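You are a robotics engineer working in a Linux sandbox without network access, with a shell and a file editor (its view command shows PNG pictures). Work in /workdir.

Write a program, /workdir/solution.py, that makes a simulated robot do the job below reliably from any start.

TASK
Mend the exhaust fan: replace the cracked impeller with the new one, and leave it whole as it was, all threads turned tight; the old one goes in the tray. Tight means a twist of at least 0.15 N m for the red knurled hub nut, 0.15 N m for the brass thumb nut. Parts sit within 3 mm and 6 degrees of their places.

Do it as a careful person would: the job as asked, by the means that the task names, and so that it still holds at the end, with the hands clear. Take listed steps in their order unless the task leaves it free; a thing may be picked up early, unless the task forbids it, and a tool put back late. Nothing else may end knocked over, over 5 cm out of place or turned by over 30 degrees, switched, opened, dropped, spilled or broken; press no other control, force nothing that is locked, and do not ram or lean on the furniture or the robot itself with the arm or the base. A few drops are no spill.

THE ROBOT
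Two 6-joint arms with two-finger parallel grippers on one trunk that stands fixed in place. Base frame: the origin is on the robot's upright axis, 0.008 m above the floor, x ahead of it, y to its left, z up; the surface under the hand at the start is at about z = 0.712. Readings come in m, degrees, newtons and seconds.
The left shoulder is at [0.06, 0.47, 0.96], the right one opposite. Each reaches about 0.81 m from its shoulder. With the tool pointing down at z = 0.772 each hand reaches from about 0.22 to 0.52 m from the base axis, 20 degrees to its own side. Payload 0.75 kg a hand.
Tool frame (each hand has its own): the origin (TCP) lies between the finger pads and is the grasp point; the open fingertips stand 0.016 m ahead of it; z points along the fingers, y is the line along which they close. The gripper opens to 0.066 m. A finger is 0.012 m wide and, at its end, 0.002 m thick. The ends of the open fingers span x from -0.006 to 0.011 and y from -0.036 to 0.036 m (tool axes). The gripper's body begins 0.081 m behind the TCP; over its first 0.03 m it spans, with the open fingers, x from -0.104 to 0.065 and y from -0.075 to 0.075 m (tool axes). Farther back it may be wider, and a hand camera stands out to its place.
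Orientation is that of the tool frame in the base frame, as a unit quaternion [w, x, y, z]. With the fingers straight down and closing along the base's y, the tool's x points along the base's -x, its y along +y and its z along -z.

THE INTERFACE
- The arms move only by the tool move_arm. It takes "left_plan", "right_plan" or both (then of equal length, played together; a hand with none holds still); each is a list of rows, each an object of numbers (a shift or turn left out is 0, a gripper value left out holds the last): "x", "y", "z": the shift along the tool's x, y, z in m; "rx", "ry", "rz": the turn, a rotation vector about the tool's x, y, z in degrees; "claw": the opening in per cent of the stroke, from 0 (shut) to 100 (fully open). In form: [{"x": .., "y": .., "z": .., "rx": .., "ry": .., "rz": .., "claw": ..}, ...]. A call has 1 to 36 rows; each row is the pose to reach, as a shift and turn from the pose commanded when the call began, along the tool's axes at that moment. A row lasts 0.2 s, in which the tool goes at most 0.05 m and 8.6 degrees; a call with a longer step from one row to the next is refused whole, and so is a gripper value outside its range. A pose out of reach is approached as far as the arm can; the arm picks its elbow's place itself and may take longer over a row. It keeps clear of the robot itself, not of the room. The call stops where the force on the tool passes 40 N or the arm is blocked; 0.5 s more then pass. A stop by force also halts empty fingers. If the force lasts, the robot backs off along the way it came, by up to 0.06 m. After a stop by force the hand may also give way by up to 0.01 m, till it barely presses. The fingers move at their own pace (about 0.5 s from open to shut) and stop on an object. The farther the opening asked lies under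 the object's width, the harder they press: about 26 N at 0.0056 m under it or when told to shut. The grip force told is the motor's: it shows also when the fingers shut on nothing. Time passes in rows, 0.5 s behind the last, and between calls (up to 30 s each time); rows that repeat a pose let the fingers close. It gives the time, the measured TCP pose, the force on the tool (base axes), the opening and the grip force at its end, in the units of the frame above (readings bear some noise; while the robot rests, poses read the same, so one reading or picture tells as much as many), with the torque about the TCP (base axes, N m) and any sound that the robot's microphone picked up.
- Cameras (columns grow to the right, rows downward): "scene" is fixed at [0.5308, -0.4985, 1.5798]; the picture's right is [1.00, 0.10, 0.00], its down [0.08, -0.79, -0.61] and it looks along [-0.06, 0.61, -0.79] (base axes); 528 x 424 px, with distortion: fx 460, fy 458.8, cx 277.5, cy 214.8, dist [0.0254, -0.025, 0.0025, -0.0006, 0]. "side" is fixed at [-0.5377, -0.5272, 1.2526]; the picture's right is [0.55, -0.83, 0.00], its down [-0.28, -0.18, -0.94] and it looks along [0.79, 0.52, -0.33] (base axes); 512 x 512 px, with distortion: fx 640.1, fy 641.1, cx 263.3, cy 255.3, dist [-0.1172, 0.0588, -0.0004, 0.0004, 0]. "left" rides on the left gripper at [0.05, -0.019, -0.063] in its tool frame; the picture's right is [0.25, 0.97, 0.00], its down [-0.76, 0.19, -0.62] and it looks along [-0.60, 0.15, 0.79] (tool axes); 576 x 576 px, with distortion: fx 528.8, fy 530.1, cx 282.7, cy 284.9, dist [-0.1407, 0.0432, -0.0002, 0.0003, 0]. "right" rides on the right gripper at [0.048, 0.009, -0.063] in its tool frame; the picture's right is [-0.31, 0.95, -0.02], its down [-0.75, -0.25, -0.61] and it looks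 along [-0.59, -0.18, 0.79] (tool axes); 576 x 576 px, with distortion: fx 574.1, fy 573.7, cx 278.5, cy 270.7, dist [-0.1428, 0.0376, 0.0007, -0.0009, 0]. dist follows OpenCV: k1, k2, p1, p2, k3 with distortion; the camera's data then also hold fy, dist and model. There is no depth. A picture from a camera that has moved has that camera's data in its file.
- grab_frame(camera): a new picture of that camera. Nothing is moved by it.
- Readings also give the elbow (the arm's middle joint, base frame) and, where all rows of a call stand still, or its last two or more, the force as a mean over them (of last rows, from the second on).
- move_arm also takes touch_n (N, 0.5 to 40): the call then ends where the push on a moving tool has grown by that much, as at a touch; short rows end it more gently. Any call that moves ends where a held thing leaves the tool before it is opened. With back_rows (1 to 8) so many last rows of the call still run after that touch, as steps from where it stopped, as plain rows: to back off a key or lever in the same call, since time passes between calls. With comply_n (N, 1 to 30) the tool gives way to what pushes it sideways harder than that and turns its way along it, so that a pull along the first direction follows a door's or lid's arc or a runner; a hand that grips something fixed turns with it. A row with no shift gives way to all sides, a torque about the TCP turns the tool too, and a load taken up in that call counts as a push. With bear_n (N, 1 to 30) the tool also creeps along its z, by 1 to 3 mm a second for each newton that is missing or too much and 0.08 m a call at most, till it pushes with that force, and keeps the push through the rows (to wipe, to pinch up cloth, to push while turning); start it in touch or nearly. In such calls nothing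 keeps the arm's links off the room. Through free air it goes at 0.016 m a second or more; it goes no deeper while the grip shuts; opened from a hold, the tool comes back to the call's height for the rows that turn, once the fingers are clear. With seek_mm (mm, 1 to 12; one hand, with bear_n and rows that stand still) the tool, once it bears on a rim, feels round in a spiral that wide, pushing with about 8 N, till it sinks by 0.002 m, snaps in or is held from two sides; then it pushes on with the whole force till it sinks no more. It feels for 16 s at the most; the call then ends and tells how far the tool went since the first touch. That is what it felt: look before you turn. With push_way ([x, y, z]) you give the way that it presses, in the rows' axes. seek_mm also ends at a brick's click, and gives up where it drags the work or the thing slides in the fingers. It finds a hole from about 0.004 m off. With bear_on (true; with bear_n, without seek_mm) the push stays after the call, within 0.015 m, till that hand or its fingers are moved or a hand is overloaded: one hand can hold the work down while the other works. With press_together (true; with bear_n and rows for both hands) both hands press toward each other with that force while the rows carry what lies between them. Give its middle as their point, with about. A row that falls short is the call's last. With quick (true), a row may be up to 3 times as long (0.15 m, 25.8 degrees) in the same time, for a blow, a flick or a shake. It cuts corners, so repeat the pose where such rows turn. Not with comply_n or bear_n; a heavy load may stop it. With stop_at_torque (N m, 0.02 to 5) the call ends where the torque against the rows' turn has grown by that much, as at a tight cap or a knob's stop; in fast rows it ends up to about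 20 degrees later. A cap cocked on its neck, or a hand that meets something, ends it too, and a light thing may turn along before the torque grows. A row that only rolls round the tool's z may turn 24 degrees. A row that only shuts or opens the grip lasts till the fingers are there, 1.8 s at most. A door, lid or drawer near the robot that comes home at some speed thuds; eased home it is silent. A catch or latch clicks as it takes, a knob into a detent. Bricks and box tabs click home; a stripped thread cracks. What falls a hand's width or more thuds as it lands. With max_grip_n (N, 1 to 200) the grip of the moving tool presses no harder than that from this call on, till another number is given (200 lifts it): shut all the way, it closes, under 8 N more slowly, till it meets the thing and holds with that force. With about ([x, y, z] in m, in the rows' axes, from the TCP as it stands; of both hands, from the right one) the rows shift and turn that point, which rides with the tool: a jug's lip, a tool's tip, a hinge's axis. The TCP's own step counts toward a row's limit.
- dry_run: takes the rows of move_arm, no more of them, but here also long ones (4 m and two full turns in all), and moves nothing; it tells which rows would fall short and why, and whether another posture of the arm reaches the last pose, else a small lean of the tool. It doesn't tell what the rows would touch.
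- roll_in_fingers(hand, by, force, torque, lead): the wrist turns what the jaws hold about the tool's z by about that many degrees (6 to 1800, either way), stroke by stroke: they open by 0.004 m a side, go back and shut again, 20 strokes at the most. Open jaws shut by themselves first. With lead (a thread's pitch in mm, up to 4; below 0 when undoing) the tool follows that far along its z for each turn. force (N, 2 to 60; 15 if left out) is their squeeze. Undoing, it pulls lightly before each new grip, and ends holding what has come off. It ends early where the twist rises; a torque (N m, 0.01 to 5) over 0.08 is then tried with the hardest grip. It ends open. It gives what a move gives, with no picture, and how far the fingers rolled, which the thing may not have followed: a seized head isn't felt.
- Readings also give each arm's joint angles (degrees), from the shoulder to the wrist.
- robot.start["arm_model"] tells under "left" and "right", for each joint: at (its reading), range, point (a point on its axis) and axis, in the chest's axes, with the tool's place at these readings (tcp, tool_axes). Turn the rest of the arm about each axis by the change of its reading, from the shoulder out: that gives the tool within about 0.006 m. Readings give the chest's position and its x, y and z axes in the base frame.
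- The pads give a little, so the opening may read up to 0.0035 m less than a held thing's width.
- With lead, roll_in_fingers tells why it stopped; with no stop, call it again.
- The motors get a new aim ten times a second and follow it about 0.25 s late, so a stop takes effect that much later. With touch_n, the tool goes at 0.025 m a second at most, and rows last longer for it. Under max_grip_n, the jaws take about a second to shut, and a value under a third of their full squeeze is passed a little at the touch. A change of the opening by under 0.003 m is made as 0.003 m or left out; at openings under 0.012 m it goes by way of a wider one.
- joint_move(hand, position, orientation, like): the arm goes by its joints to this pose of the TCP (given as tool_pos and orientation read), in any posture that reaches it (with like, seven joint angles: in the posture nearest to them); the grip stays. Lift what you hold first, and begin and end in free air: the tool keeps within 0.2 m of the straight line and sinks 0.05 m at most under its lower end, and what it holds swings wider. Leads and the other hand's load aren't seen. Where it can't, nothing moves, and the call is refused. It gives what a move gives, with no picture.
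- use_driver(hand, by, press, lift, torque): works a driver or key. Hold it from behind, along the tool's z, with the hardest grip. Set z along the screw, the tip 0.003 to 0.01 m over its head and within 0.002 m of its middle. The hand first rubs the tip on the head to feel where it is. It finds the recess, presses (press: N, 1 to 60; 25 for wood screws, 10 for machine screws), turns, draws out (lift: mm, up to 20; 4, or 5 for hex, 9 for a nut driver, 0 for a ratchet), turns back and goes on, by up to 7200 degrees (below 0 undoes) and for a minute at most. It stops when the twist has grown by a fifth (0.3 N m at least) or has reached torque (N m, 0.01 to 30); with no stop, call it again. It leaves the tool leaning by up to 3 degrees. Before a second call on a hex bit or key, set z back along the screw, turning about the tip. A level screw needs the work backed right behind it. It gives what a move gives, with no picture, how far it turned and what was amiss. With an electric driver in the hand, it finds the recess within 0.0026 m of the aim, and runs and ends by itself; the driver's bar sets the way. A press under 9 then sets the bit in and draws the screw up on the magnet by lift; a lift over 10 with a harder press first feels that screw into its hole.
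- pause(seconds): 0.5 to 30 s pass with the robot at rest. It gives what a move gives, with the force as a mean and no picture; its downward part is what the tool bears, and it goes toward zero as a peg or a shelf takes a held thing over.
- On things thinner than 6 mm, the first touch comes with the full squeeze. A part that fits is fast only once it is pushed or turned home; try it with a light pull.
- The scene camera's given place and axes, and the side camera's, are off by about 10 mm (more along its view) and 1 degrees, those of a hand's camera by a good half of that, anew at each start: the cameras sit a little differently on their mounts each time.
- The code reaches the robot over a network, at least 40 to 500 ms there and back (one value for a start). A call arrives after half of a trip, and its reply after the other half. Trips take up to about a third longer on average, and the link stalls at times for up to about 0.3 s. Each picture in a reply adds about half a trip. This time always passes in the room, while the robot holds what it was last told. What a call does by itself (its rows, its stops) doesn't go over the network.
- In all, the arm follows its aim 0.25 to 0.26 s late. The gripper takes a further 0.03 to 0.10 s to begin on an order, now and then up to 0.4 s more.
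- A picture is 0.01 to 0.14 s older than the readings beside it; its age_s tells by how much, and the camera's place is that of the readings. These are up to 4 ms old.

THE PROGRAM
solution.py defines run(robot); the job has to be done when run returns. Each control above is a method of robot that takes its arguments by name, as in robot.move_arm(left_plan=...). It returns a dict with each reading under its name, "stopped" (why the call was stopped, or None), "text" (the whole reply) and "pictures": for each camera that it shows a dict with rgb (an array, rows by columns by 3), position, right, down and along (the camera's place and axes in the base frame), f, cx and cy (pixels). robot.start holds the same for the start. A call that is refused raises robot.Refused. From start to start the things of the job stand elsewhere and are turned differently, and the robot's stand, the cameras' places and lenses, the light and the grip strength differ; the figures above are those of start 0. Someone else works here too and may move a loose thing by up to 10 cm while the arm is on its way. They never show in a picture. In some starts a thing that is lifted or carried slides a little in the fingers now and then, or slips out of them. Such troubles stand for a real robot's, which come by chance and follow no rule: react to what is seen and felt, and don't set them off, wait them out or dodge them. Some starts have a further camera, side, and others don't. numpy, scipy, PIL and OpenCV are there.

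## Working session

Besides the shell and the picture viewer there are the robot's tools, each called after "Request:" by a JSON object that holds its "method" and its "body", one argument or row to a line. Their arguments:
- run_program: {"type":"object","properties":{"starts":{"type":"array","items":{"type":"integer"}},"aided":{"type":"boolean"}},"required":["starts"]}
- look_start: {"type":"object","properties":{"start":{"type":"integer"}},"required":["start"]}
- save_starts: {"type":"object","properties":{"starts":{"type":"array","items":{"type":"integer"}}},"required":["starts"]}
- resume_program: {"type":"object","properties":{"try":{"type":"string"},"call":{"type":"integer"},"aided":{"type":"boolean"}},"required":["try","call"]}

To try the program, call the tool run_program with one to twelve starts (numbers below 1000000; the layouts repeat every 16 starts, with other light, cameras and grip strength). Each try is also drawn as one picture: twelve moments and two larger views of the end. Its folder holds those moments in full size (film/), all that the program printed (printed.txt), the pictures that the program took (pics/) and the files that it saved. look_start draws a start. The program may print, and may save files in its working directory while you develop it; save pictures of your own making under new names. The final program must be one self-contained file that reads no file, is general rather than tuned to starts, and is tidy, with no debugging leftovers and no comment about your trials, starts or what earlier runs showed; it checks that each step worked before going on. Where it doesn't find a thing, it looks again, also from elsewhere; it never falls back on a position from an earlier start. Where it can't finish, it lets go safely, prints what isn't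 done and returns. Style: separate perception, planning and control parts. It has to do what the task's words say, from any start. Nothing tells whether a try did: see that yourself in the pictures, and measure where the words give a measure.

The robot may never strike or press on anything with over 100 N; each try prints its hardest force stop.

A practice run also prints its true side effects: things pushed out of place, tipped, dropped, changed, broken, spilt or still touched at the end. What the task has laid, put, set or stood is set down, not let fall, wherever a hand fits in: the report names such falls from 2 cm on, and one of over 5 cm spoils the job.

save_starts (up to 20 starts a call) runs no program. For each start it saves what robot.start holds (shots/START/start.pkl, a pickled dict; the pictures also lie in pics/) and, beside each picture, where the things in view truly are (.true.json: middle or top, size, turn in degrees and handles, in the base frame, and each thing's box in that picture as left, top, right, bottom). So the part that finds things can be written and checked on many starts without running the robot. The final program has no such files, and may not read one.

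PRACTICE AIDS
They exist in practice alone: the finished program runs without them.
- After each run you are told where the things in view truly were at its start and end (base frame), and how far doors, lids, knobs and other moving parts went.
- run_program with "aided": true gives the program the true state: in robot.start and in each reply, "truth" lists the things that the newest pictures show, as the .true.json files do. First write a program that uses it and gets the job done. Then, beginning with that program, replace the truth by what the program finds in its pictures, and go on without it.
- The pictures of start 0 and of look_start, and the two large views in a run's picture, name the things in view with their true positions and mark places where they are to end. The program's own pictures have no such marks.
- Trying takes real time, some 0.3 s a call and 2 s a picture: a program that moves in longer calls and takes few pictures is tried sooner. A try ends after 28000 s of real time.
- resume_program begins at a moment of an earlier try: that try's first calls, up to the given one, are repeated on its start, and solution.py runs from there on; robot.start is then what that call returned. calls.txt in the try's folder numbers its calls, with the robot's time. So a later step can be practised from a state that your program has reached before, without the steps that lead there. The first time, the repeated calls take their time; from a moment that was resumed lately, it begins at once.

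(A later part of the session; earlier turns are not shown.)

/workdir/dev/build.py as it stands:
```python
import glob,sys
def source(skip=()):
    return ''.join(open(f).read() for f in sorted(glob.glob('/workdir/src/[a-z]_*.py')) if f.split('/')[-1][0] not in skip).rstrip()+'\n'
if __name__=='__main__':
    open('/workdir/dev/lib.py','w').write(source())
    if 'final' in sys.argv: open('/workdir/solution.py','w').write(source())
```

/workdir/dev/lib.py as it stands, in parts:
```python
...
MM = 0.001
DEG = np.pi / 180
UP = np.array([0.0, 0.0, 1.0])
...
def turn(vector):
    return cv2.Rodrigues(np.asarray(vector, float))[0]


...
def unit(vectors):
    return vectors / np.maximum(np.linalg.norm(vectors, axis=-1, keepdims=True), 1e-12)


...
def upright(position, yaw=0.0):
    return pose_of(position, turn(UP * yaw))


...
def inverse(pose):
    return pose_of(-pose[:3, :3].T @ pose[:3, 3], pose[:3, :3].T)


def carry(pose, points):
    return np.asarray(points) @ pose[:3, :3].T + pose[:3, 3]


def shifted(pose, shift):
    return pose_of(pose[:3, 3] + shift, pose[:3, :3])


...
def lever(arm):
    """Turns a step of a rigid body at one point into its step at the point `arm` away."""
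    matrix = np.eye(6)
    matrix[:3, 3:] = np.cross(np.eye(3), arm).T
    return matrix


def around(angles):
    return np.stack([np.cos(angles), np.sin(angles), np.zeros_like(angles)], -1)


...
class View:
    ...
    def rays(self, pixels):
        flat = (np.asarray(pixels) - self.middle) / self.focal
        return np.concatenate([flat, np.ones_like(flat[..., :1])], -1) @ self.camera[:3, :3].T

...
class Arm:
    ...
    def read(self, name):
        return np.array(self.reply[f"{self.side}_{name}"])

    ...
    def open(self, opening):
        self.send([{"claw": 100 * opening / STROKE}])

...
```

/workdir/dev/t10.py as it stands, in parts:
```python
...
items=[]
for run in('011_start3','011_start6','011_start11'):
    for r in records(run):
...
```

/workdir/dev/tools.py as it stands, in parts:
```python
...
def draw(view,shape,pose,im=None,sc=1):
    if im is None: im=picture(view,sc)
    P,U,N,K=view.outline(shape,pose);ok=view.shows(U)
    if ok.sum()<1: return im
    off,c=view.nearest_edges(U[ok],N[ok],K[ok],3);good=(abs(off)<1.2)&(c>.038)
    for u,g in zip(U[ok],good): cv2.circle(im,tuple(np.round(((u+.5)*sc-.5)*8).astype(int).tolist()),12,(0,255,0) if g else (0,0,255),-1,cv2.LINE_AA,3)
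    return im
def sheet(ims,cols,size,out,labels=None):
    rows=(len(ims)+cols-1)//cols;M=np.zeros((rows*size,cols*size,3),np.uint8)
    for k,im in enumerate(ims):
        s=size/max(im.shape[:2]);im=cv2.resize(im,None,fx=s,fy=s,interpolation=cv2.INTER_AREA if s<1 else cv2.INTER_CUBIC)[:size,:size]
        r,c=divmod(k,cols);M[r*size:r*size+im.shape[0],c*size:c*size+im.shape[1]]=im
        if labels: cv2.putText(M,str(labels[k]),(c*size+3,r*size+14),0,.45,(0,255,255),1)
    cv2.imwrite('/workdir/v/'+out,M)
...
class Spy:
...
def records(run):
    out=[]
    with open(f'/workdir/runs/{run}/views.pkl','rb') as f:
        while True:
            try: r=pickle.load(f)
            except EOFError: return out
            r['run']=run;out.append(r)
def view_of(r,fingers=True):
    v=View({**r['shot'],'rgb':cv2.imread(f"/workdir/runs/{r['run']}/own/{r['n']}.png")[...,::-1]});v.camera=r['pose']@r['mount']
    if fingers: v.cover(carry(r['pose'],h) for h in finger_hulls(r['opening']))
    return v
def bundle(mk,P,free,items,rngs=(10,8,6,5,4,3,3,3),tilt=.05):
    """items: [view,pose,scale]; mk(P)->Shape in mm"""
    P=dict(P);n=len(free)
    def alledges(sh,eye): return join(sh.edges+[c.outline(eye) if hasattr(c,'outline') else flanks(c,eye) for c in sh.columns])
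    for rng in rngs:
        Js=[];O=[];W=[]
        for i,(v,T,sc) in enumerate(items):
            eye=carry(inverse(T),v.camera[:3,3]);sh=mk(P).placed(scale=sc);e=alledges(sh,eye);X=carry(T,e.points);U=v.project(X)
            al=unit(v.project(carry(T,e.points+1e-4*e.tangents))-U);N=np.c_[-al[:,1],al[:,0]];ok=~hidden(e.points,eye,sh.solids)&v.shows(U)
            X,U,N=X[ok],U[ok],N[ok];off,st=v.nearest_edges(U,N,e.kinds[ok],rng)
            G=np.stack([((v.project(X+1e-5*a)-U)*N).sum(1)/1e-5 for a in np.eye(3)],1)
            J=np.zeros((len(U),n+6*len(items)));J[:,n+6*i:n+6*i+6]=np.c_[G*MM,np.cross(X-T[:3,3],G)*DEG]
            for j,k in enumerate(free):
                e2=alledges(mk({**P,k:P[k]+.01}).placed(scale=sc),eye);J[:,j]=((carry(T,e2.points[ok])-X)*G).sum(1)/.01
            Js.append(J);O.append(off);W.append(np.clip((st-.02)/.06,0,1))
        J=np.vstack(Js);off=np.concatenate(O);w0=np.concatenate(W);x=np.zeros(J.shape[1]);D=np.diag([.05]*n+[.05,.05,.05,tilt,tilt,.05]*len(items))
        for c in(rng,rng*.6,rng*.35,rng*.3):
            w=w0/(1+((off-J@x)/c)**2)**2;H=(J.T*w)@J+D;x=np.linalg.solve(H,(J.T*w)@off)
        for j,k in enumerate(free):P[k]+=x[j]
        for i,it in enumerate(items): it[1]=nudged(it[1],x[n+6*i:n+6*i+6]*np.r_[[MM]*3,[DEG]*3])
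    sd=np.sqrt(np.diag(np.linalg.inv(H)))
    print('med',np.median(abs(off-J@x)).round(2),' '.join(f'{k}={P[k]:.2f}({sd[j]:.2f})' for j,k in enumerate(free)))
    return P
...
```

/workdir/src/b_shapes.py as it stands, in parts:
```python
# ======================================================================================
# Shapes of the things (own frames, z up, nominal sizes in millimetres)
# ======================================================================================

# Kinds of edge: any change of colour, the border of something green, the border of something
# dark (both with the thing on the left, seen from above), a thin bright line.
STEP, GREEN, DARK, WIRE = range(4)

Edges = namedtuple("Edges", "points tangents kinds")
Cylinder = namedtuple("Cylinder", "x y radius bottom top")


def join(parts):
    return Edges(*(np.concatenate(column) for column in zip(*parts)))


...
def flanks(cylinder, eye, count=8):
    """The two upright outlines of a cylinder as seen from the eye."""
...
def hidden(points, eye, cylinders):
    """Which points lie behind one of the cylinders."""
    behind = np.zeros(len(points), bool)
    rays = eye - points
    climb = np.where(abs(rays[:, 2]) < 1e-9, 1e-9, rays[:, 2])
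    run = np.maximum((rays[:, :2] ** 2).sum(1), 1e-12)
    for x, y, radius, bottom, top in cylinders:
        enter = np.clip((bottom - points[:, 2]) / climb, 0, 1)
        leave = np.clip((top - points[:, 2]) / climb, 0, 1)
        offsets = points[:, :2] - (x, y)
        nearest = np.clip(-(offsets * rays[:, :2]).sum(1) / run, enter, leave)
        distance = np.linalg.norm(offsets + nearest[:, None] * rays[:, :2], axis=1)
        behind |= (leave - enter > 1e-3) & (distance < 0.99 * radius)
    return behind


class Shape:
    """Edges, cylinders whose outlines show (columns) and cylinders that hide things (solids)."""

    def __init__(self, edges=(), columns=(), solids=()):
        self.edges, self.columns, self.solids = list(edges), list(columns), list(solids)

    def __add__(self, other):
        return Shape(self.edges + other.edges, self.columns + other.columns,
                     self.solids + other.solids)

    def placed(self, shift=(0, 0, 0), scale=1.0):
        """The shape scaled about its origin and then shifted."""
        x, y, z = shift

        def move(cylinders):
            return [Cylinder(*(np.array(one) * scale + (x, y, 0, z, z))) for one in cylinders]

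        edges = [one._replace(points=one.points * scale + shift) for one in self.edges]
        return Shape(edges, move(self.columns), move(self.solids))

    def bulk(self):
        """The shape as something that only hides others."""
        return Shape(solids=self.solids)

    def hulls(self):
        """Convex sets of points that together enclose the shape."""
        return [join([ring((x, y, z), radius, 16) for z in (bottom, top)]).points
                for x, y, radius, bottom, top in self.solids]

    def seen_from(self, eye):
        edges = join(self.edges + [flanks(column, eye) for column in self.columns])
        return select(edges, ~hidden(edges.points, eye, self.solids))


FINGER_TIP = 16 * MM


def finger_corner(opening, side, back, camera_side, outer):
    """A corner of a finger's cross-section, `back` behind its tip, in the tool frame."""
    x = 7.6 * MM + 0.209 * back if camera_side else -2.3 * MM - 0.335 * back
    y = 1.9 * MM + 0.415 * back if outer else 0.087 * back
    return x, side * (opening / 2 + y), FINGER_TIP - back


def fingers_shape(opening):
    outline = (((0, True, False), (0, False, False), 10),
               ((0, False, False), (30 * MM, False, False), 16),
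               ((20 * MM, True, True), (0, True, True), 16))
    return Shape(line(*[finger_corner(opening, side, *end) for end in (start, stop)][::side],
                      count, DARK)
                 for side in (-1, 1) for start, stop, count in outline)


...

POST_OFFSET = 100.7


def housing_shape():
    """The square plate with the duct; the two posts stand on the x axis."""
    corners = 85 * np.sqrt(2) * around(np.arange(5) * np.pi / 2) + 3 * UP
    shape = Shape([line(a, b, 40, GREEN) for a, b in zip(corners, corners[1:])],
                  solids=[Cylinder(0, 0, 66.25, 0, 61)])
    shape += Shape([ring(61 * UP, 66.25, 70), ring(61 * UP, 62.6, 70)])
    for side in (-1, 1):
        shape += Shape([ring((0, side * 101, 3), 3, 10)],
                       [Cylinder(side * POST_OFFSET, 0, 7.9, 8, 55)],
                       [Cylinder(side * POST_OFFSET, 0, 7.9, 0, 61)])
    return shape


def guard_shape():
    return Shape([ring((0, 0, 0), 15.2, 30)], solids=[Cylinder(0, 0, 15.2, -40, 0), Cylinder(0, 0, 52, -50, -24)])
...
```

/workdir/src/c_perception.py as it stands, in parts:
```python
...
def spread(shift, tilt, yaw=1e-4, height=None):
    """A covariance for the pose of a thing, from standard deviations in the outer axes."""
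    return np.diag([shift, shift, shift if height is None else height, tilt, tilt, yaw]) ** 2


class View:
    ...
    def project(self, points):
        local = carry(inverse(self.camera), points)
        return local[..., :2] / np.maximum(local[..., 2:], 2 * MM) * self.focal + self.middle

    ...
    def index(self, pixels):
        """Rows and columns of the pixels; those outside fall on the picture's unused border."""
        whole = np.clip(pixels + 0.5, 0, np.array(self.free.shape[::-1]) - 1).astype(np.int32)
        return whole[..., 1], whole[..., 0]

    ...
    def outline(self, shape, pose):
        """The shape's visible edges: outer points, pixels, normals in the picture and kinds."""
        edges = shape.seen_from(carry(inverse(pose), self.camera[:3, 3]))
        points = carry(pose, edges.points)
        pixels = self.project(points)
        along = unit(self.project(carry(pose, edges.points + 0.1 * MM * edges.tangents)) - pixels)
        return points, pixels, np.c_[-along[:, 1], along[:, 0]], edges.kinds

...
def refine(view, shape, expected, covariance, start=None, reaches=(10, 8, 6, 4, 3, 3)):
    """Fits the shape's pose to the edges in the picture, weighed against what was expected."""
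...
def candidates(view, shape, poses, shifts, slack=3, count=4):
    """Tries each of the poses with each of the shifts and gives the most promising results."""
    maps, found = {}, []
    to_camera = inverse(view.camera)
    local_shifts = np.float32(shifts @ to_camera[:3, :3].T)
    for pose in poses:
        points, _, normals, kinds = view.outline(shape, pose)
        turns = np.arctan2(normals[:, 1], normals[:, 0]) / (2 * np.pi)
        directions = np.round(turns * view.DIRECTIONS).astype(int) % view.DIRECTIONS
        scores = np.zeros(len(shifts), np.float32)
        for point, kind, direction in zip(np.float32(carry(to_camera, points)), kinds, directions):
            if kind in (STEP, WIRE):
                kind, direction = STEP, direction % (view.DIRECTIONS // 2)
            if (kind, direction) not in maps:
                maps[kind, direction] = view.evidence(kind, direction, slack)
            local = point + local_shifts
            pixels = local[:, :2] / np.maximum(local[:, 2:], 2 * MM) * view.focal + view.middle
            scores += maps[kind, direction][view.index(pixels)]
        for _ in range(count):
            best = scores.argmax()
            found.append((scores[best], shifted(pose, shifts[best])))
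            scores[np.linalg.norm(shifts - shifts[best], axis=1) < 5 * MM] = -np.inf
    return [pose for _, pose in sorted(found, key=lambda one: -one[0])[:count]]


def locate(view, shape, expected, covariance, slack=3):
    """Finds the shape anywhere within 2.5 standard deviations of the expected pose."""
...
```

View /workdir/v/a.png

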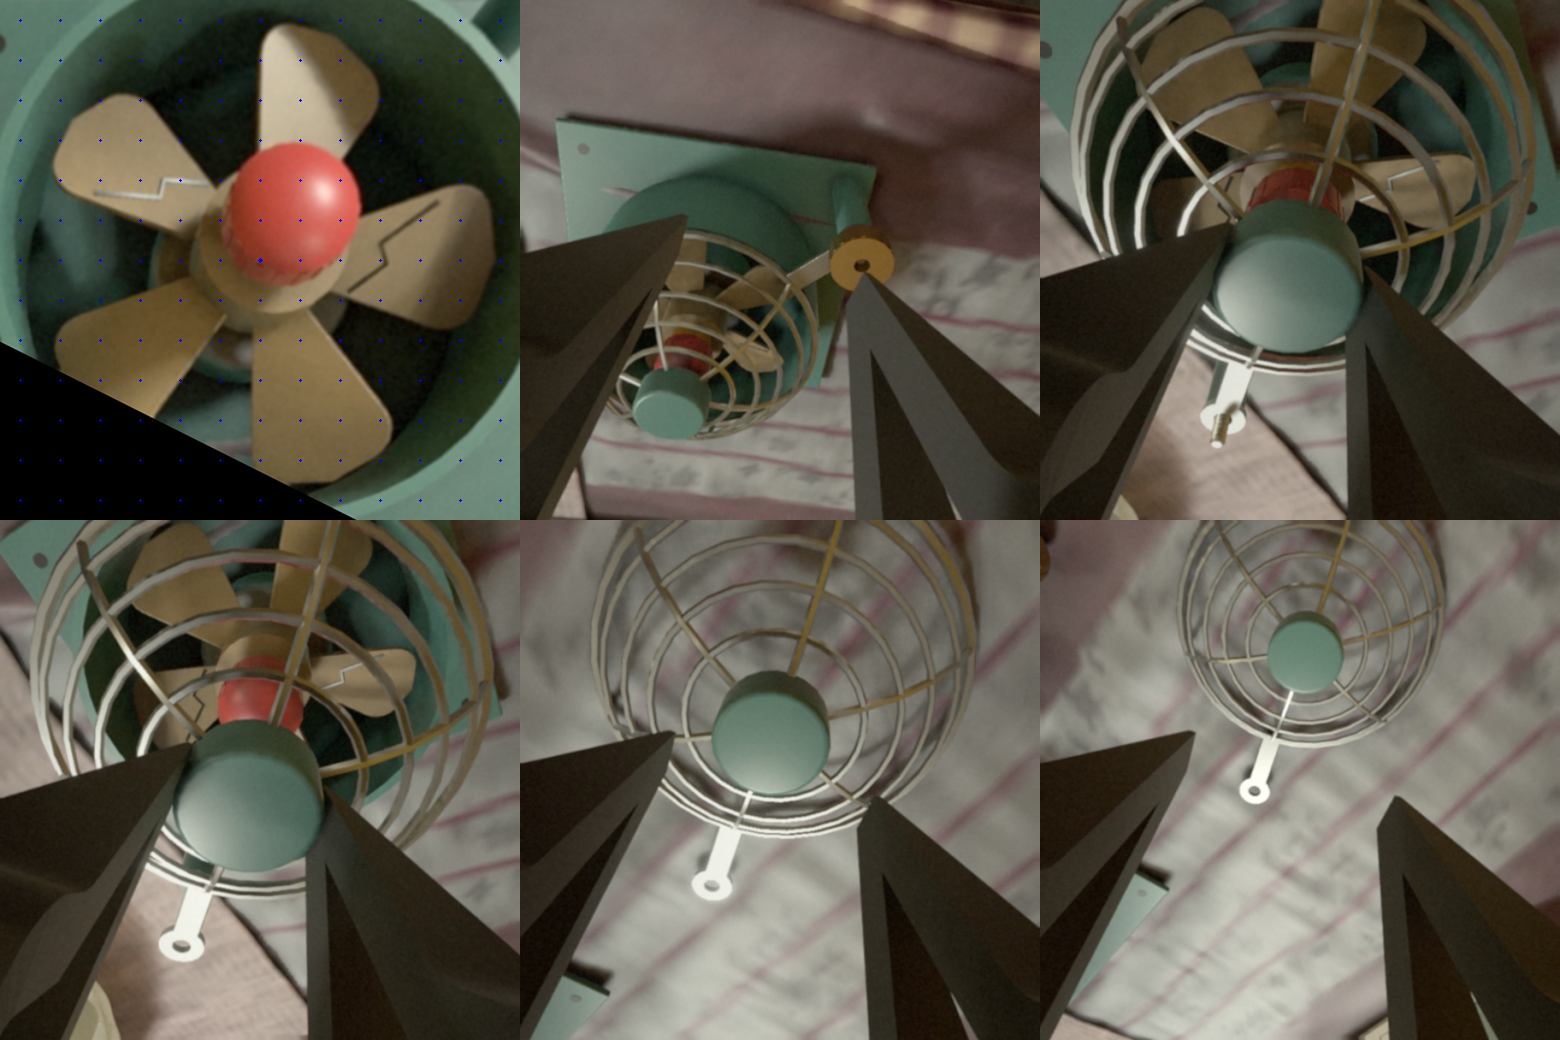

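```bash
cd /workdir && python - <<'E'
s=open('src/b_shapes.py').read()
head='''# ======================================================================================
# Shapes of the things (own frames with z up from the foot, nominal sizes in millimetres)
# ======================================================================================

# Kinds of edge: any change of colour, the border of something green, the border of something
# dark. The last two run with the thing on their left.
STEP, GREEN, DARK = range(3)

# An edge with a bulge is the outline of a tube of that radius, to the right of its middle line.
Edges = namedtuple("Edges", "points tangents kinds bulges")
Cylinder = namedtuple("Cylinder", "x y radius bottom top")


def hidden(points, eye, cylinders):
'''
hid=s[s.index('    """Which points lie behind'):s.index('class Shape')]
rest='''class Shape:
    """Edges to look for, upright cylinders that hide edges, and convex hulls of the bulk."""

    def __init__(self, edges=(), solids=(), hulls=()):
        self.edges, self.solids, self.hulls = list(edges), list(solids), list(hulls)

    def __add__(self, other):
        return Shape(self.edges + other.edges, self.solids + other.solids,
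                     self.hulls + other.hulls)

    def placed(self, shift=(0, 0, 0), yaw=0.0, scale=1.0):
        """The shape scaled and turned about its origin, and then shifted."""
        pose = upright(shift, yaw)
        edges = [Edges(carry(pose, scale * points), tangents @ pose[:3, :3].T, kinds, scale * bulges)
                 for points, tangents, kinds, bulges in self.edges]
        solids = [Cylinder(*carry(pose, (x, y, 0))[:2], radius, bottom + shift[2], top + shift[2])
                  for x, y, radius, bottom, top in scale * np.array(self.solids)]
        return Shape(edges, solids, [carry(pose, scale * hull) for hull in self.hulls])

    def repeated(self, count):
        return sum((self.placed(yaw=2 * np.pi * k / count) for k in range(count)), Shape())

    def bulk(self):
        """The shape as something that only hides others."""
        return Shape(solids=self.solids, hulls=self.hulls)

    def contours(self, eye):
        points, tangents, kinds, bulges = (np.concatenate(column) for column in zip(*self.edges))
        sideways = np.cross(tangents, eye - points)
        sine = np.clip(abs(bulges) / np.maximum(np.linalg.norm(sideways, axis=1), 1e-9), 0, 1)
        points = (points + (bulges * np.sqrt(1 - sine ** 2))[:, None] * unit(sideways)
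                  + (abs(bulges) * sine)[:, None] * unit(np.cross(sideways, tangents)))
        return points, tangents, kinds

    def seen_from(self, eye):
        """Points, tangents and kinds of the edges that the eye can see."""
        contours = self.contours(eye)
        visible = ~hidden(contours[0], eye, self.solids)
        return [column[visible] for column in contours]


def edge(points, tangents, kind, bulge):
    count = len(points)
    return Shape([Edges(points, tangents, np.full(count, kind), np.full(count, float(bulge)))])


def line(start, end, count, kind=STEP, bulge=0):
    start, end = np.array(start, float), np.array(end, float)
    shares = (np.arange(count)[:, None] + 0.7) / (count + 0.4)
    return edge(start + shares * (end - start), np.tile(unit(end - start), (count, 1)), kind, bulge)


def ring(radius, height, count, bulge=0):
    angles = np.arange(count) * 2 * np.pi / count
    return edge(radius * around(angles) + height * UP, around(angles + np.pi / 2), STEP, bulge)


def tube(start, end, radius, count):
    return line(start, end, count, bulge=radius) + line(start, end, count, bulge=-radius)


def wire(corners, radius):
    shape = Shape()
    ball = radius * np.r_[np.eye(3), -np.eye(3)]
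    for start, end in zip(corners, corners[1:]):
        shape += tube(start, end, radius, 1) + Shape(hulls=[np.r_[start + ball, end + ball]])
    return shape


def solid(radius, bottom, top):
    circle = radius * around(np.arange(16) * np.pi / 8)
    return Shape(solids=[Cylinder(0, 0, radius, bottom, top)],
                 hulls=[np.r_[circle + bottom * UP, circle + top * UP]])


def column(radius, bottom, top, count):
    """An upright cylinder with its flanks and its top edge."""
    flank_count = int(np.clip(count * (top - bottom) / (6 * radius), 2, 10))
    return (solid(radius, bottom, top) + ring(radius, top, count)
            + tube(bottom * UP, top * UP, radius, flank_count))


'''
fing=s[s.index('FINGER_TIP = '):s.index('POST_OFFSET = ')]
fing=fing.replace('''    return Shape(line(*[finger_corner(opening, side, *end) for end in (start, stop)][::side],
                      count, DARK)
                 for side in (-1, 1) for start, stop, count in outline)''','''    return sum((line(*[finger_corner(opening, side, *end) for end in (start, stop)][::side],
                     count, DARK)
                for side in (-1, 1) for start, stop, count in outline), Shape())''')
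things='''POST_OFFSET = 100.7


def housing_shape():
    """The square plate with the duct; the two posts stand on the x axis."""
    corner = 85 * np.sqrt(2)
    plate = line((corner, 0, 3), (0, corner, 3), 40, GREEN).repeated(4)
    hole = ring(3, 3, 10).placed((0, 101, 0))
    post = (tube(6 * UP, 58 * UP, 7.9, 8) + solid(7.9, 0, 61)).placed((POST_OFFSET, 0, 0))
    return plate + (hole + post).repeated(2) + solid(66.25, 0, 61)


def rim_shape():
    return ring(66.25, 61, 60) + ring(62.6, 61, 60)


'''
open('src/b_shapes.py','w').write(head+hid+rest+fing+things)
s=open('src/c_perception.py').read()
s=s.replace('''        edges = shape.seen_from(carry(inverse(pose), self.camera[:3, 3]))
        points = carry(pose, edges.points)
        pixels = self.project(points)
        along = unit(self.project(carry(pose, edges.points + 0.1 * MM * edges.tangents)) - pixels)
        return points, pixels, np.c_[-along[:, 1], along[:, 0]], edges.kinds''','''        own, tangents, kinds = shape.seen_from(carry(inverse(pose), self.camera[:3, 3]))
        points = carry(pose, own)
        pixels = self.project(points)
        along = unit(self.project(carry(pose, own + 0.1 * MM * tangents)) - pixels)
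        return points, pixels, np.c_[-along[:, 1], along[:, 0]], kinds''')
s=s.replace('''            if kind in (STEP, WIRE):
                kind, direction = STEP, direction % (view.DIRECTIONS // 2)''','''            if kind == STEP:
                direction %= view.DIRECTIONS // 2''')
open('src/c_perception.py','w').write(s)
s=open('dev/tools.py').read()
s=s.replace("return join(sh.edges+[c.outline(eye) if hasattr(c,'outline') else flanks(c,eye) for c in sh.columns])","return Edges(*sh.contours(eye),None)")
s=s.replace("        for i,(v,T,sc) in enumerate(items):\n","        base=mk(P);var={k:mk({**P,k:P[k]+.01}) for k in free}\n        for i,(v,T,sc) in enumerate(items):\n").replace("sh=mk(P).placed","sh=base.placed").replace("alledges(mk({**P,k:P[k]+.01}).placed","alledges(var[k].placed")
s+='''
def fitfan(r,sh,sd=4*MM):
    v=view_of(r);A=lever(r['fan'][:3,3]-r['pose'][:3,3]);f=locate(v,sh.placed(scale=r['scale']),r['fan'],A@spread(sd,1.5*DEG,1.5*DEG)@A.T,4);return [v,f.pose,r['scale']]
'''
open('dev/tools.py','w').write(s)
E
python dev/build.py; cat > dev/t11.py <<'E'
from tools import *
def imp(P):
    c,s=np.cos(P['pitch']*DEG),np.sin(P['pitch']*DEG)
    pt=lambda u,v:np.array([u,v*c,P['bz']+v*s])
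    b=line(pt(20,-P['a0']),pt(45,-P['a1']),8,bulge=P['bt'])+line(pt(45,P['b1']),pt(20,P['b0']),8,bulge=P['bt'])+line(pt(P['t1'],-11),pt(P['t0'],-3),3,bulge=P['bt'])+line(pt(P['t0'],3),pt(P['t2'],11),3,bulge=P['bt'])
    return b.placed(yaw=P['yaw']*DEG).repeated(5)+column(P['hr'],14,P['hz'],36)+solid(P['hr'],0,14)
def hub(P): return ring(P['dr'],P['dz'],40,bulge=P['db'])+ring(P['nr'],P['nb'],36)+tube(UP,11*UP,P['nr'],4)+solid(P['nr'],P['nb'],11)+solid(10,0,15)
def mk(P):
    h=housing_shape();h.solids=h.solids[:-1];h.edges=h.edges[4:]
    return h+rim_shape()+imp(P).placed((0,0,32))+hub(P).placed((0,0,72))
P=dict(pitch=25,bz=8,a0=8,a1=16,b0=8,b1=16,t0=56,t1=54,t2=54,bt=.8,yaw=-45,hr=16.5,hz=30,dr=8,dz=13,db=5,nr=12.7,nb=0)
R=[r for run in('011_start3','011_start6','011_start11') for r in records(run) if r['tag']=='open']
items=[fitfan(r,housing_shape()+rim_shape()) for r in R]
for p in(-35,-25,-15,15,25,35):
    print(p,[sum(refine(v,imp({**P,'pitch':p,'yaw':y}).placed((0,0,32)).placed(scale=s),T,spread(1e-5,1e-5),reaches=(3,)).count for v,T,s in items) for y in(-49,-45,-41)])
pickle.dump([(r,i[1]) for r,i in zip(R,items)],open('/tmp/open.pkl','wb'))
for sg in(1,-1):
    Q={**P,'pitch':25*sg};it=[list(i) for i in items]
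    for i in range(2):Q=bundle(mk,Q,[k for k in P if k not in('bt','yaw','db')],it)
    if sg==1 or 'neg' in sys.argv: sheet([draw(v,mk(Q).placed(scale=s),T) for v,T,s in [it[i] for i in(3,6,13)]],3,520,'a.png')
E
python dev/t11.py
```

```text
-35 [np.int64(438), np.int64(360), np.int64(294)]
-25 [np.int64(420), np.int64(345), np.int64(438)]
-15 [np.int64(431), np.int64(435), np.int64(452)]
15 [np.int64(497), np.int64(766), np.int64(290)]
25 [np.int64(435), np.int64(533), np.int64(281)]
35 [np.int64(492), np.int64(436), np.int64(274)]
med 0.21 pitch=23.76(0.21) bz=9.99(0.07) a0=7.98(0.04) a1=16.83(0.05) b0=7.51(0.05) b1=16.27(0.05) t0=56.51(0.06) t1=54.77(0.07) t2=54.30(0.07) hr=17.06(0.02) hz=29.34(0.14) dr=8.08(0.03) dz=12.24(0.13) nr=13.37(0.03) nb=0.37(0.18)
med 0.2 pitch=23.81(0.21) bz=10.02(0.07) a0=7.98(0.04) a1=16.84(0.05) b0=7.52(0.05) b1=16.28(0.05) t0=56.50(0.06) t1=54.77(0.07) t2=54.29(0.08) hr=17.05(0.02) hz=29.40(0.14) dr=8.43(0.02) dz=11.44(0.13) nr=13.35(0.03) nb=0.37(0.18)
med 0.22 pitch=23.74(0.21) bz=9.99(0.07) a0=7.97(0.04) a1=16.83(0.05) b0=7.51(0.05) b1=16.27(0.05) t0=56.51(0.06) t1=54.77(0.07) t2=54.30(0.07) hr=17.06(0.02) hz=29.30(0.14) dr=7.96(0.02) dz=12.53(0.13) nr=13.37(0.03) nb=0.32(0.18)
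med 0.2 pitch=23.80(0.21) bz=10.02(0.07) a0=7.98(0.04) a1=16.84(0.05) b0=7.52(0.05) b1=16.28(0.05) t0=56.50(0.06) t1=54.77(0.07) t2=54.29(0.08) hr=17.05(0.02) hz=29.40(0.14) dr=8.43(0.02) dz=11.45(0.13) nr=13.35(0.03) nb=0.37(0.18)
```

View /workdir/v/a.png

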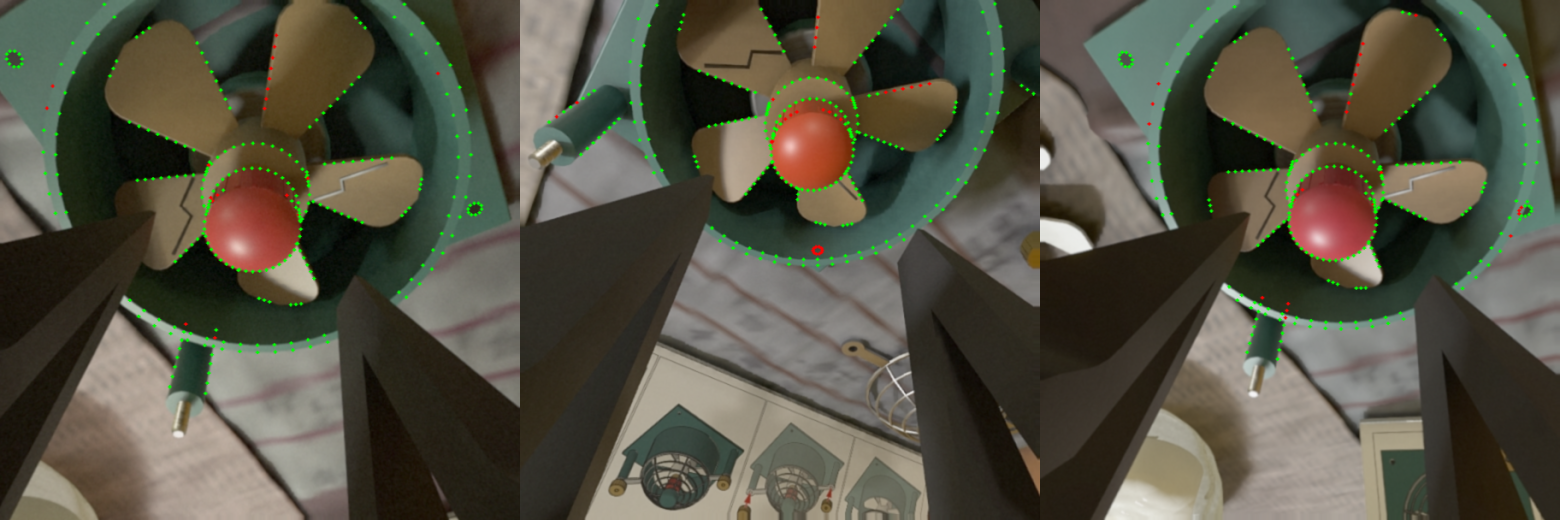

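```bash
cd /workdir && python - <<'E'
s=open('src/b_shapes.py').read()
s=s.replace('"x y radius bottom top")','"x y radius bore bottom top")')
s=s.replace('''    for x, y, radius, bottom, top in cylinders:''','''    for x, y, radius, bore, bottom, top in cylinders:''')
s=s.replace('''        distance = np.linalg.norm(offsets + nearest[:, None] * rays[:, :2], axis=1)
        behind |= (leave - enter > 1e-3) & (distance < 0.99 * radius)''','''        distances = np.linalg.norm(offsets + np.array([nearest, enter, leave])[..., None] * rays[:, :2], axis=2)
        behind |= (leave - enter > 1e-3) & (distances[0] < 0.99 * radius) & (distances.max(0) > bore)''')
s=s.replace('''radius, bottom + shift[2], top + shift[2])
                  for x, y, radius, bottom, top in''','''radius, bore, bottom + shift[2], top + shift[2])
                  for x, y, radius, bore, bottom, top in''')
s=s.replace("def solid(radius, bottom, top):","def solid(radius, bottom, top, bore=0):").replace("Cylinder(0, 0, radius, bottom, top)","Cylinder(0, 0, radius, bore, bottom, top)").replace("solid(66.25, 0, 61)","solid(66.25, 0, 61, bore=62.6)")
s+='''def impeller_shape():
    """A tall hub with five pitched blades low on it; the first one lies along x."""
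    pitch = turn((24 * DEG, 0, 0))
    half = [(20, 7.75), (45, 16.55), (50.5, 16.5), (54.5, 11), (56.5, 3)]
    corners = [pitch @ (u, side * v, 0) + 10 * UP for side in (-1, 1) for u, v in half[::-side]]
    blade = Shape(hulls=[np.array(corners + [10 * UP])])
    for first, count in ((0, 7), (3, 3), (5, 3), (8, 7)):
        blade += line(corners[first], corners[first + 1], count, bulge=0.8)
    return blade.repeated(5) + column(17.05, 14, 29.8, 36) + solid(17.05, 0, 14) + ring(4.3, 29.8, 12)


'''
open('src/b_shapes.py','w').write(s)
E
python dev/build.py; cat >> dev/tools.py <<'E'
def truepose(r,name):
    t=min([t for t in r['truth'] if name in t['name']],key=lambda t:np.linalg.norm(t['centre']-r['pose'][:3,3]))
    return upright([*t['centre'][:2],t['centre'][2]-t['size'][2]/2],t['yaw']*DEG)
def fitpart(r,name,sh,yaw=1e-4,tilt=.5*DEG):
    v=view_of(r);f=locate(v,sh.placed(scale=r['scale']),truepose(r,name),spread(3*MM,tilt,yaw),4);return [v,f.pose,r['scale']]
E
cat > dev/t12.py <<'E'
from tools import *
D={r['n']:r for r in records('012_start6')};ims=[]
A=[r for run in('011_start3','011_start6','011_start11') for r in records(run)]
fan=housing_shape()+rim_shape();imp=impeller_shape().placed((0,0,32),-45.3*DEG)
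def shaft(P): return tube(36*UP,71*UP,P['sr'],8)+solid(P['sr'],30,80)+ring(P['st'],P['sz'],14)
def mk(P): return fan+shaft(P)+ring(P['mr'],P['mz'],36)+ring(P['br'],P['bz'],14)
P=dict(sr=4,st=3,sz=82,mr=24,mz=29,br=7,bz=32);it=[fitfan(D[n],fan) for n in(303,305,307)]
for i in range(2):P=bundle(mk,P,list(P),it,(16,12,8,6,4,3,3))
ims.append(draw(it[1][0],mk(P).placed(scale=it[1][2]),it[1][1]));S=shaft(P)
col=lambda P:column(P['r'],0,P['h'],36)+ring(P['b'],P['h'],14)+ring(P['r'],0,30)
P=dict(r=10.5,h=10,b=4.3,z=62);mk=lambda P:fan+S+imp+col(P).placed((0,0,P['z']));it=[fitfan(D[n],fan+imp) for n in(250,252,254)]
P=bundle(mk,P,list(P),it);ims.append(draw(it[2][0],mk(P).placed(scale=it[2][2]),it[2][1]))
it=[fitpart(D[n],'collar',col(P)) for n in(265,267,269,274,276)];P=bundle(col,P,['h','b'],it)
def hub(P): return ring(P['dr'],P['dz'],40,bulge=P['db'])+ring(P['nr'],0,36)+tube(UP,11*UP,P['nr'],4)+solid(P['nr'],0,P['dz'])
P=dict(dr=8.4,dz=11.5,db=5,nr=13.35,z=72);mk=lambda P:fan+imp+hub(P).placed((0,0,P['z']))
it=[fitfan(r,fan+imp) for r in [D[190],D[192]]+[r for r in A if r['tag']=='open']]
for i in range(2):P=bundle(mk,P,list(P),it)
ims.append(draw(it[1][0],mk(P).placed(scale=it[1][2]),it[1][1]))
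nut=lambda P:column(P['r'],P['b'],17,40)+ring(P['bore'],17,12)+ring(P['r'],P['b'],36)
P=dict(r=13,b=5,bore=3.17,z=65);mk=lambda P:housing_shape()+solid(64,61,70)+solid(50,61,88)+solid(15,61,112)+nut(P).placed((POST_OFFSET,0,P['z'])).repeated(2)
it=[fitfan(r,mk(P),7*MM) for r in A if r['tag'] in('survey','look') and len(r['on'])==3 and r['n'] in(10,12,14,25)]
for i in range(2):P=bundle(mk,P,list(P),it)
it=[fitpart(r,'thumb',nut(P)) for r in A if r['tag'] in('disc','parked') and 'guard' in r['on']][::5]
for i in range(2):P=bundle(nut,P,['b','bore'],it,(16,12,8,6,4,3,3))
ims.append(draw(it[1][0],nut(P).placed(scale=it[1][2]),it[1][1]))
def guard(P,n=24):
    rings=[(P['r%d'%i],P['z%d'%i]) for i in range(5)];s=Shape()
    for i,(r,z) in enumerate(rings): s+=ring(r,z,24,P['w'] if i<4 else P['w4'])+ring(r,z,24,-P['w'] if i<4 else -P['w4'])
    s+=wire([np.array([r,0,z+P['sp']]) for r,z in rings],P['ws']).repeated(6)
    arm=line((68,P['aw'],P['az']),(92,P['aw'],P['az']),6)+line((68,-P['aw'],P['az']),(92,-P['aw'],P['az']),6)+(ring(P['er'],P['az'],16)+ring(P['eb'],P['az'],10)).placed((POST_OFFSET,0,0))
    return s+arm.repeated(2)+ring(P['kr']-P['kb'],P['kz']-P['kb'],40,P['kb'])+tube(38*UP,48*UP,P['kr'],3)+solid(P['kr'],37,P['kz']-P['kb'])
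P=dict(r0=26,z0=37,r1=36.8,z1=32.8,r2=46.6,z2=26,r3=57,z3=16.2,r4=64,z4=4,w=1.1,w4=1.4,ws=1.1,sp=0,aw=4.5,az=3.5,er=8.8,eb=3.6,kr=16,kb=1.5,kz=51)
G=[r for r in A if r['tag']=='parked' and 'guard' not in r['on']]+[r for r in A if r['tag'] in('held','look') and r['on']=={'guard'}]
it=[fitpart(r,'guard',guard(P),2*DEG) for r in G]
for i in range(3):P=bundle(guard,P,[k for k in P if k not in('kb','kz')],it,(6,5,4,3,3),tilt=50)
for k in(0,8): ims.append(draw(it[k][0],guard(P).placed(scale=it[k][2]),it[k][1]))
sheet(ims,3,520,'a.png')
E
python dev/t12.py
```

```text
med 0.27 sr=3.86(0.06) st=3.03(0.06) sz=81.74(0.37) mr=25.85(0.06) mz=27.05(0.29) br=8.97(0.08) bz=31.39(0.43)
med 0.27 sr=3.86(0.06) st=3.03(0.06) sz=81.74(0.37) mr=25.85(0.06) mz=27.07(0.29) br=8.97(0.08) bz=31.39(0.43)
med 0.26 r=10.51(0.02) h=9.98(0.16) b=3.99(0.06) z=61.85(0.16)
med 0.11 h=10.08(0.20) b=4.31(0.03)
med 0.25 dr=15.82(0.91) dz=12.97(0.22) db=-2.61(0.91) nr=13.32(0.02) z=72.50(0.12)
med 0.25 dr=15.96(0.94) dz=12.94(0.23) db=-2.75(0.94) nr=13.32(0.02) z=72.51(0.12)
med 0.24 r=12.91(0.02) b=6.07(0.09) bore=3.15(0.04) z=65.80(0.19)
med 0.24 r=12.91(0.02) b=6.07(0.09) bore=3.15(0.04) z=65.80(0.19)
med 0.19 b=6.08(0.06) bore=3.26(0.02)
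med 0.19 b=6.08(0.06) bore=3.26(0.02)
med 0.43 r0=26.08(0.03) z0=37.20(0.04) r1=37.11(0.04) z1=33.20(0.04) r2=47.13(0.04) z2=26.17(0.05) r3=57.27(0.05) z3=15.85(0.07) r4=63.63(0.06) z4=4.02(0.10) w=0.62(0.01) w4=1.70(0.02) ws=1.26(0.01) sp=-1.02(0.04) aw=4.73(0.03) az=4.16(0.09) er=9.07(0.03) eb=3.54(0.03) kr=15.97(0.02)
med 0.41 r0=26.17(0.03) z0=37.25(0.04) r1=37.23(0.04) z1=33.27(0.04) r2=47.25(0.04) z2=26.28(0.05) r3=57.36(0.05) z3=16.02(0.07) r4=63.74(0.06) z4=4.00(0.09) w=0.62(0.01) w4=1.75(0.02) ws=1.26(0.01) sp=-1.13(0.04) aw=4.74(0.03) az=4.68(0.08) er=9.08(0.03) eb=3.55(0.03) kr=16.03(0.02)
med 0.41 r0=26.16(0.03) z0=37.25(0.04) r1=37.22(0.04) z1=33.28(0.04) r2=47.24(0.05) z2=26.30(0.05) r3=57.35(0.05) z3=16.06(0.07) r4=63.72(0.06) z4=4.04(0.09) w=0.62(0.01) w4=1.75(0.02) ws=1.26(0.01) sp=-1.14(0.04) aw=4.74(0.03) az=4.73(0.08) er=9.08(0.03) eb=3.55(0.03) kr=16.03(0.02)
```

View /workdir/v/a.png

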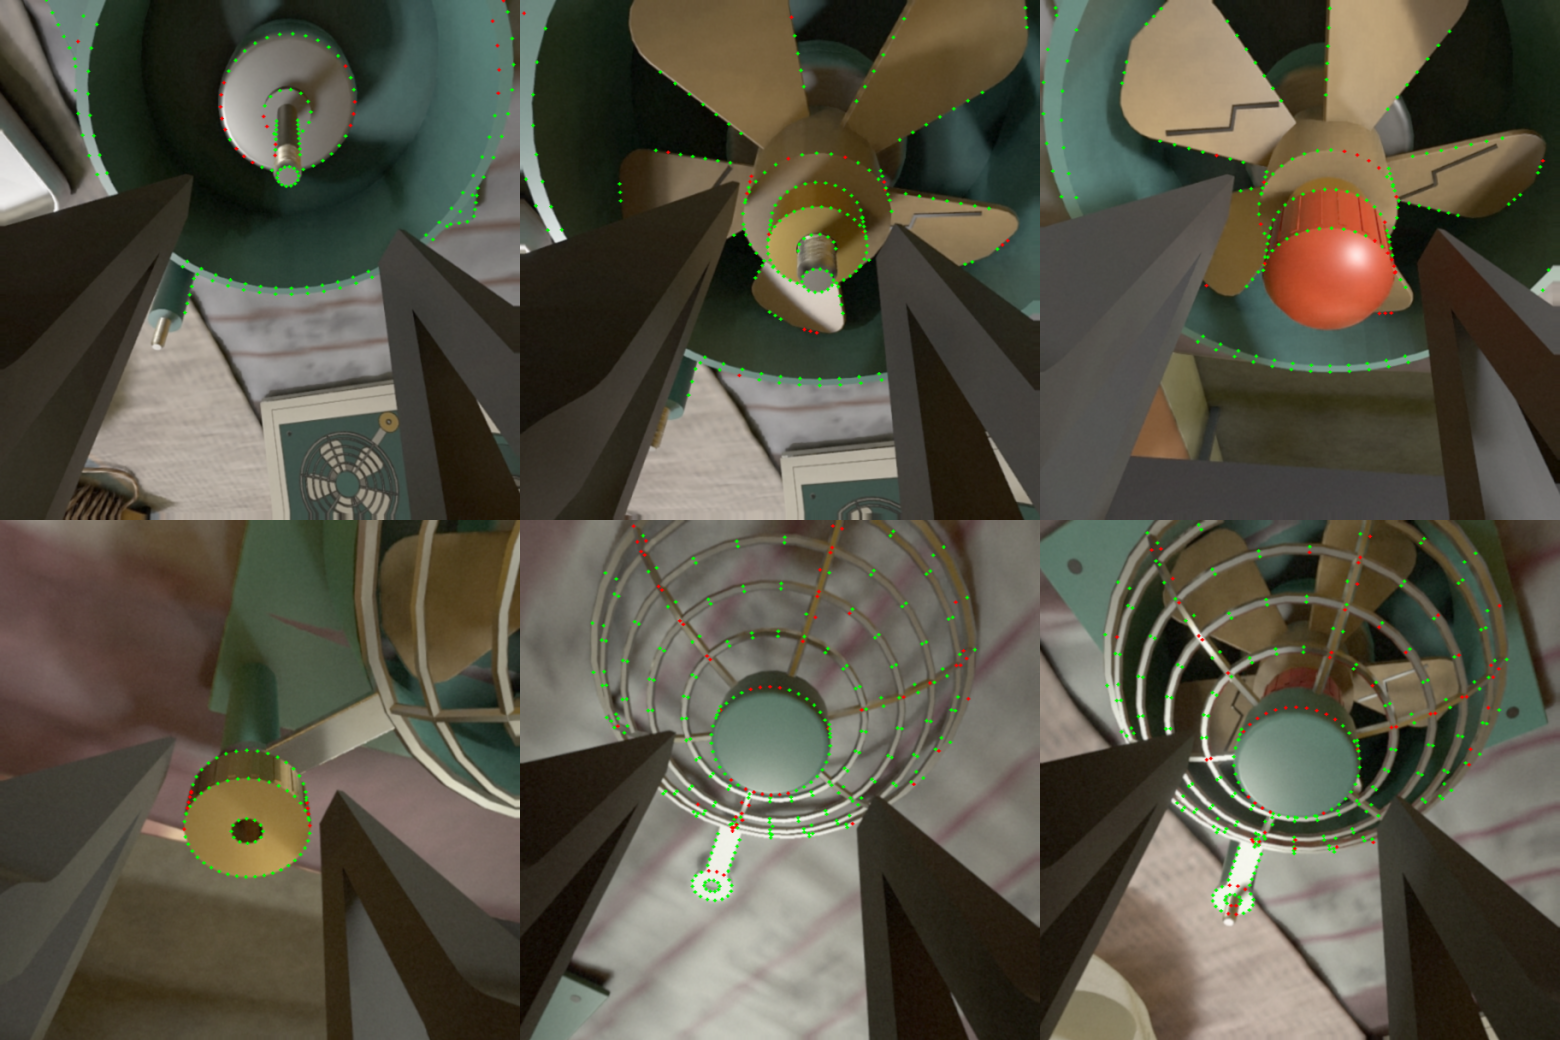

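```bash
cd /workdir && cat > dev/t13.py <<'E'
from tools import *
D={r['n']:r for r in records('012_start6')};ims=[]
A=[r for run in('011_start3','011_start6','011_start11') for r in records(run)]
fan=housing_shape()+rim_shape();imp=impeller_shape().placed((0,0,32),-45.3*DEG)
def hub(P): return ring(P['dr'],P['dz'],40,bulge=P['db'])+ring(P['nr'],0,36)+column(P['nr'],0,P['h'],36)+solid(P['s'],0,17)
P=dict(dr=8,dz=13,db=5,nr=13.3,z=72.3,h=12,s=10.8);mk=lambda P:fan+imp+hub(P).placed((0,0,P['z']))
class Far(Shape): pass
it=[fitfan(r,fan+imp) for r in [D[190],D[192]]+[r for r in A if r['tag']=='open']]
# far-side outline of the dome, measured directly
for v,T,s in it[:8]:
    eye=carry(inverse(T),v.camera[:3,3])/s-72.3*UP;d=-unit(eye*[1,1,0]);u=np.arange(10,26,.05);U=v.project(carry(T,(u[:,None]*d+(72.3+12)*UP)*s));c=cv2.remap(v.rgb,np.float32(U[None]),None,1)[0];red=c[:,0]-c[:,1]*1.3;k=np.diff(red).argmin()
    a=np.arctan2(np.hypot(*eye[:2])+u[k],eye[2]-12);print('angle %.0f support %.2f'%(a/DEG,u[k]*np.cos(a)),' ellipsoid 13x8: %.2f'%np.hypot(13*np.cos(a),8*np.sin(a)))
def guard(P,n=24,ph=.5):
    rings=[(P['r%d'%i],P['z%d'%i]) for i in range(5)];s=Shape()
    for i,(r,z) in enumerate(rings): w=P['w'] if i<4 else P['w4'];s+=(ring(r+w,z,n)+ring(r-w,z,n)).placed(yaw=ph*2*np.pi/n)
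    arm=line((68,P['aw'],P['az']),(92,P['aw'],P['az']),6)+line((68,-P['aw'],P['az']),(92,-P['aw'],P['az']),6)+(ring(P['er'],P['az'],16)+ring(P['eb'],P['az'],10)).placed((POST_OFFSET,0,0))
    return s+arm.repeated(2)+ring(P['kr']-P['kb'],P['kz']-P['kb'],40,P['kb'])+tube(38*UP,48*UP,P['kr'],3)+solid(P['kr'],P['k0'],P['kz']-P['kb'])+ring(P['kr'],P['k0'],30)
P=dict(r0=26.2,z0=37.2,r1=37.2,z1=33.3,r2=47.2,z2=26.3,r3=57.3,z3=16.1,r4=63.7,z4=4.5,w=.62,w4=1.,aw=4.7,az=4,er=9,eb=3.55,kr=16,kb=1.5,kz=51,k0=37)
G=[r for r in A if r['tag']=='parked' and 'guard' not in r['on']]+[r for r in A if r['tag'] in('held','look') and r['on']=={'guard'}]
it=[fitpart(r,'guard',guard(P),2*DEG) for r in G]
for n in(20,24,28,32,36):
    for ph in(0,.5): print(n,ph,np.mean([refine(v,guard(P,n,ph).placed(scale=s),T,spread(2*MM,DEG,DEG),reaches=(4,3,3)).share for v,T,s in it]).round(2),end=' | ')
print()
h=housing_shape();mk=lambda P:h+guard(P).placed((0,0,61))+solid(50,61,80)
it=[fitfan(r,mk(P),6*MM) for r in A if r['tag'] in('survey','look') and r['n']>8]
for i in range(3):P=bundle(mk,P,[k for k in P if k not in('kb','er','eb')],it,(6,5,4,3,3))
for k in(1,3,8): ims.append(draw(it[k][0],mk(P).placed(scale=it[k][2]),it[k][1]))
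sheet(ims,3,520,'a.png')
E
python dev/t13.py
```

```text
angle 36 support 11.41  ellipsoid 13x8: 11.52
angle 49 support 10.65  ellipsoid 13x8: 10.45
angle 23 support 12.36  ellipsoid 13x8: 12.38
angle 28 support 12.18  ellipsoid 13x8: 12.05
angle 28 support 12.11  ellipsoid 13x8: 12.08
angle 33 support 11.57  ellipsoid 13x8: 11.76
angle 25 support 12.16  ellipsoid 13x8: 12.27
angle 22 support 12.64  ellipsoid 13x8: 12.44
20 0 0.67 | 20 0.5 0.68 | 24 0 0.65 | 24 0.5 0.68 | 28 0 0.66 | 28 0.5 0.68 | 32 0 0.67 | 32 0.5 0.68 | 36 0 0.66 | 36 0.5 0.68 | 
med 0.42 r0=25.95(0.02) z0=37.12(0.08) r1=36.93(0.02) z1=33.04(0.08) r2=46.93(0.03) z2=26.01(0.08) r3=56.91(0.03) z3=15.98(0.08) r4=63.83(0.03) z4=4.86(0.08) w=0.71(0.01) w4=1.06(0.02) aw=4.97(0.03) az=3.62(0.07) kr=15.92(0.02) kz=50.74(0.08) k0=36.57(0.10)
med 0.42 r0=25.94(0.02) z0=37.12(0.08) r1=36.92(0.02) z1=33.04(0.08) r2=46.92(0.03) z2=26.01(0.08) r3=56.90(0.03) z3=15.98(0.08) r4=63.82(0.03) z4=4.86(0.08) w=0.71(0.01) w4=1.05(0.02) aw=4.97(0.03) az=3.61(0.07) kr=15.93(0.02) kz=50.71(0.08) k0=36.55(0.10)
med 0.42 r0=25.93(0.02) z0=37.13(0.08) r1=36.92(0.02) z1=33.06(0.08) r2=46.91(0.03) z2=26.03(0.08) r3=56.89(0.03) z3=16.00(0.08) r4=63.81(0.03) z4=4.89(0.08) w=0.71(0.01) w4=1.05(0.02) aw=4.97(0.03) az=3.62(0.07) kr=15.93(0.02) kz=50.71(0.08) k0=36.56(0.10)
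```

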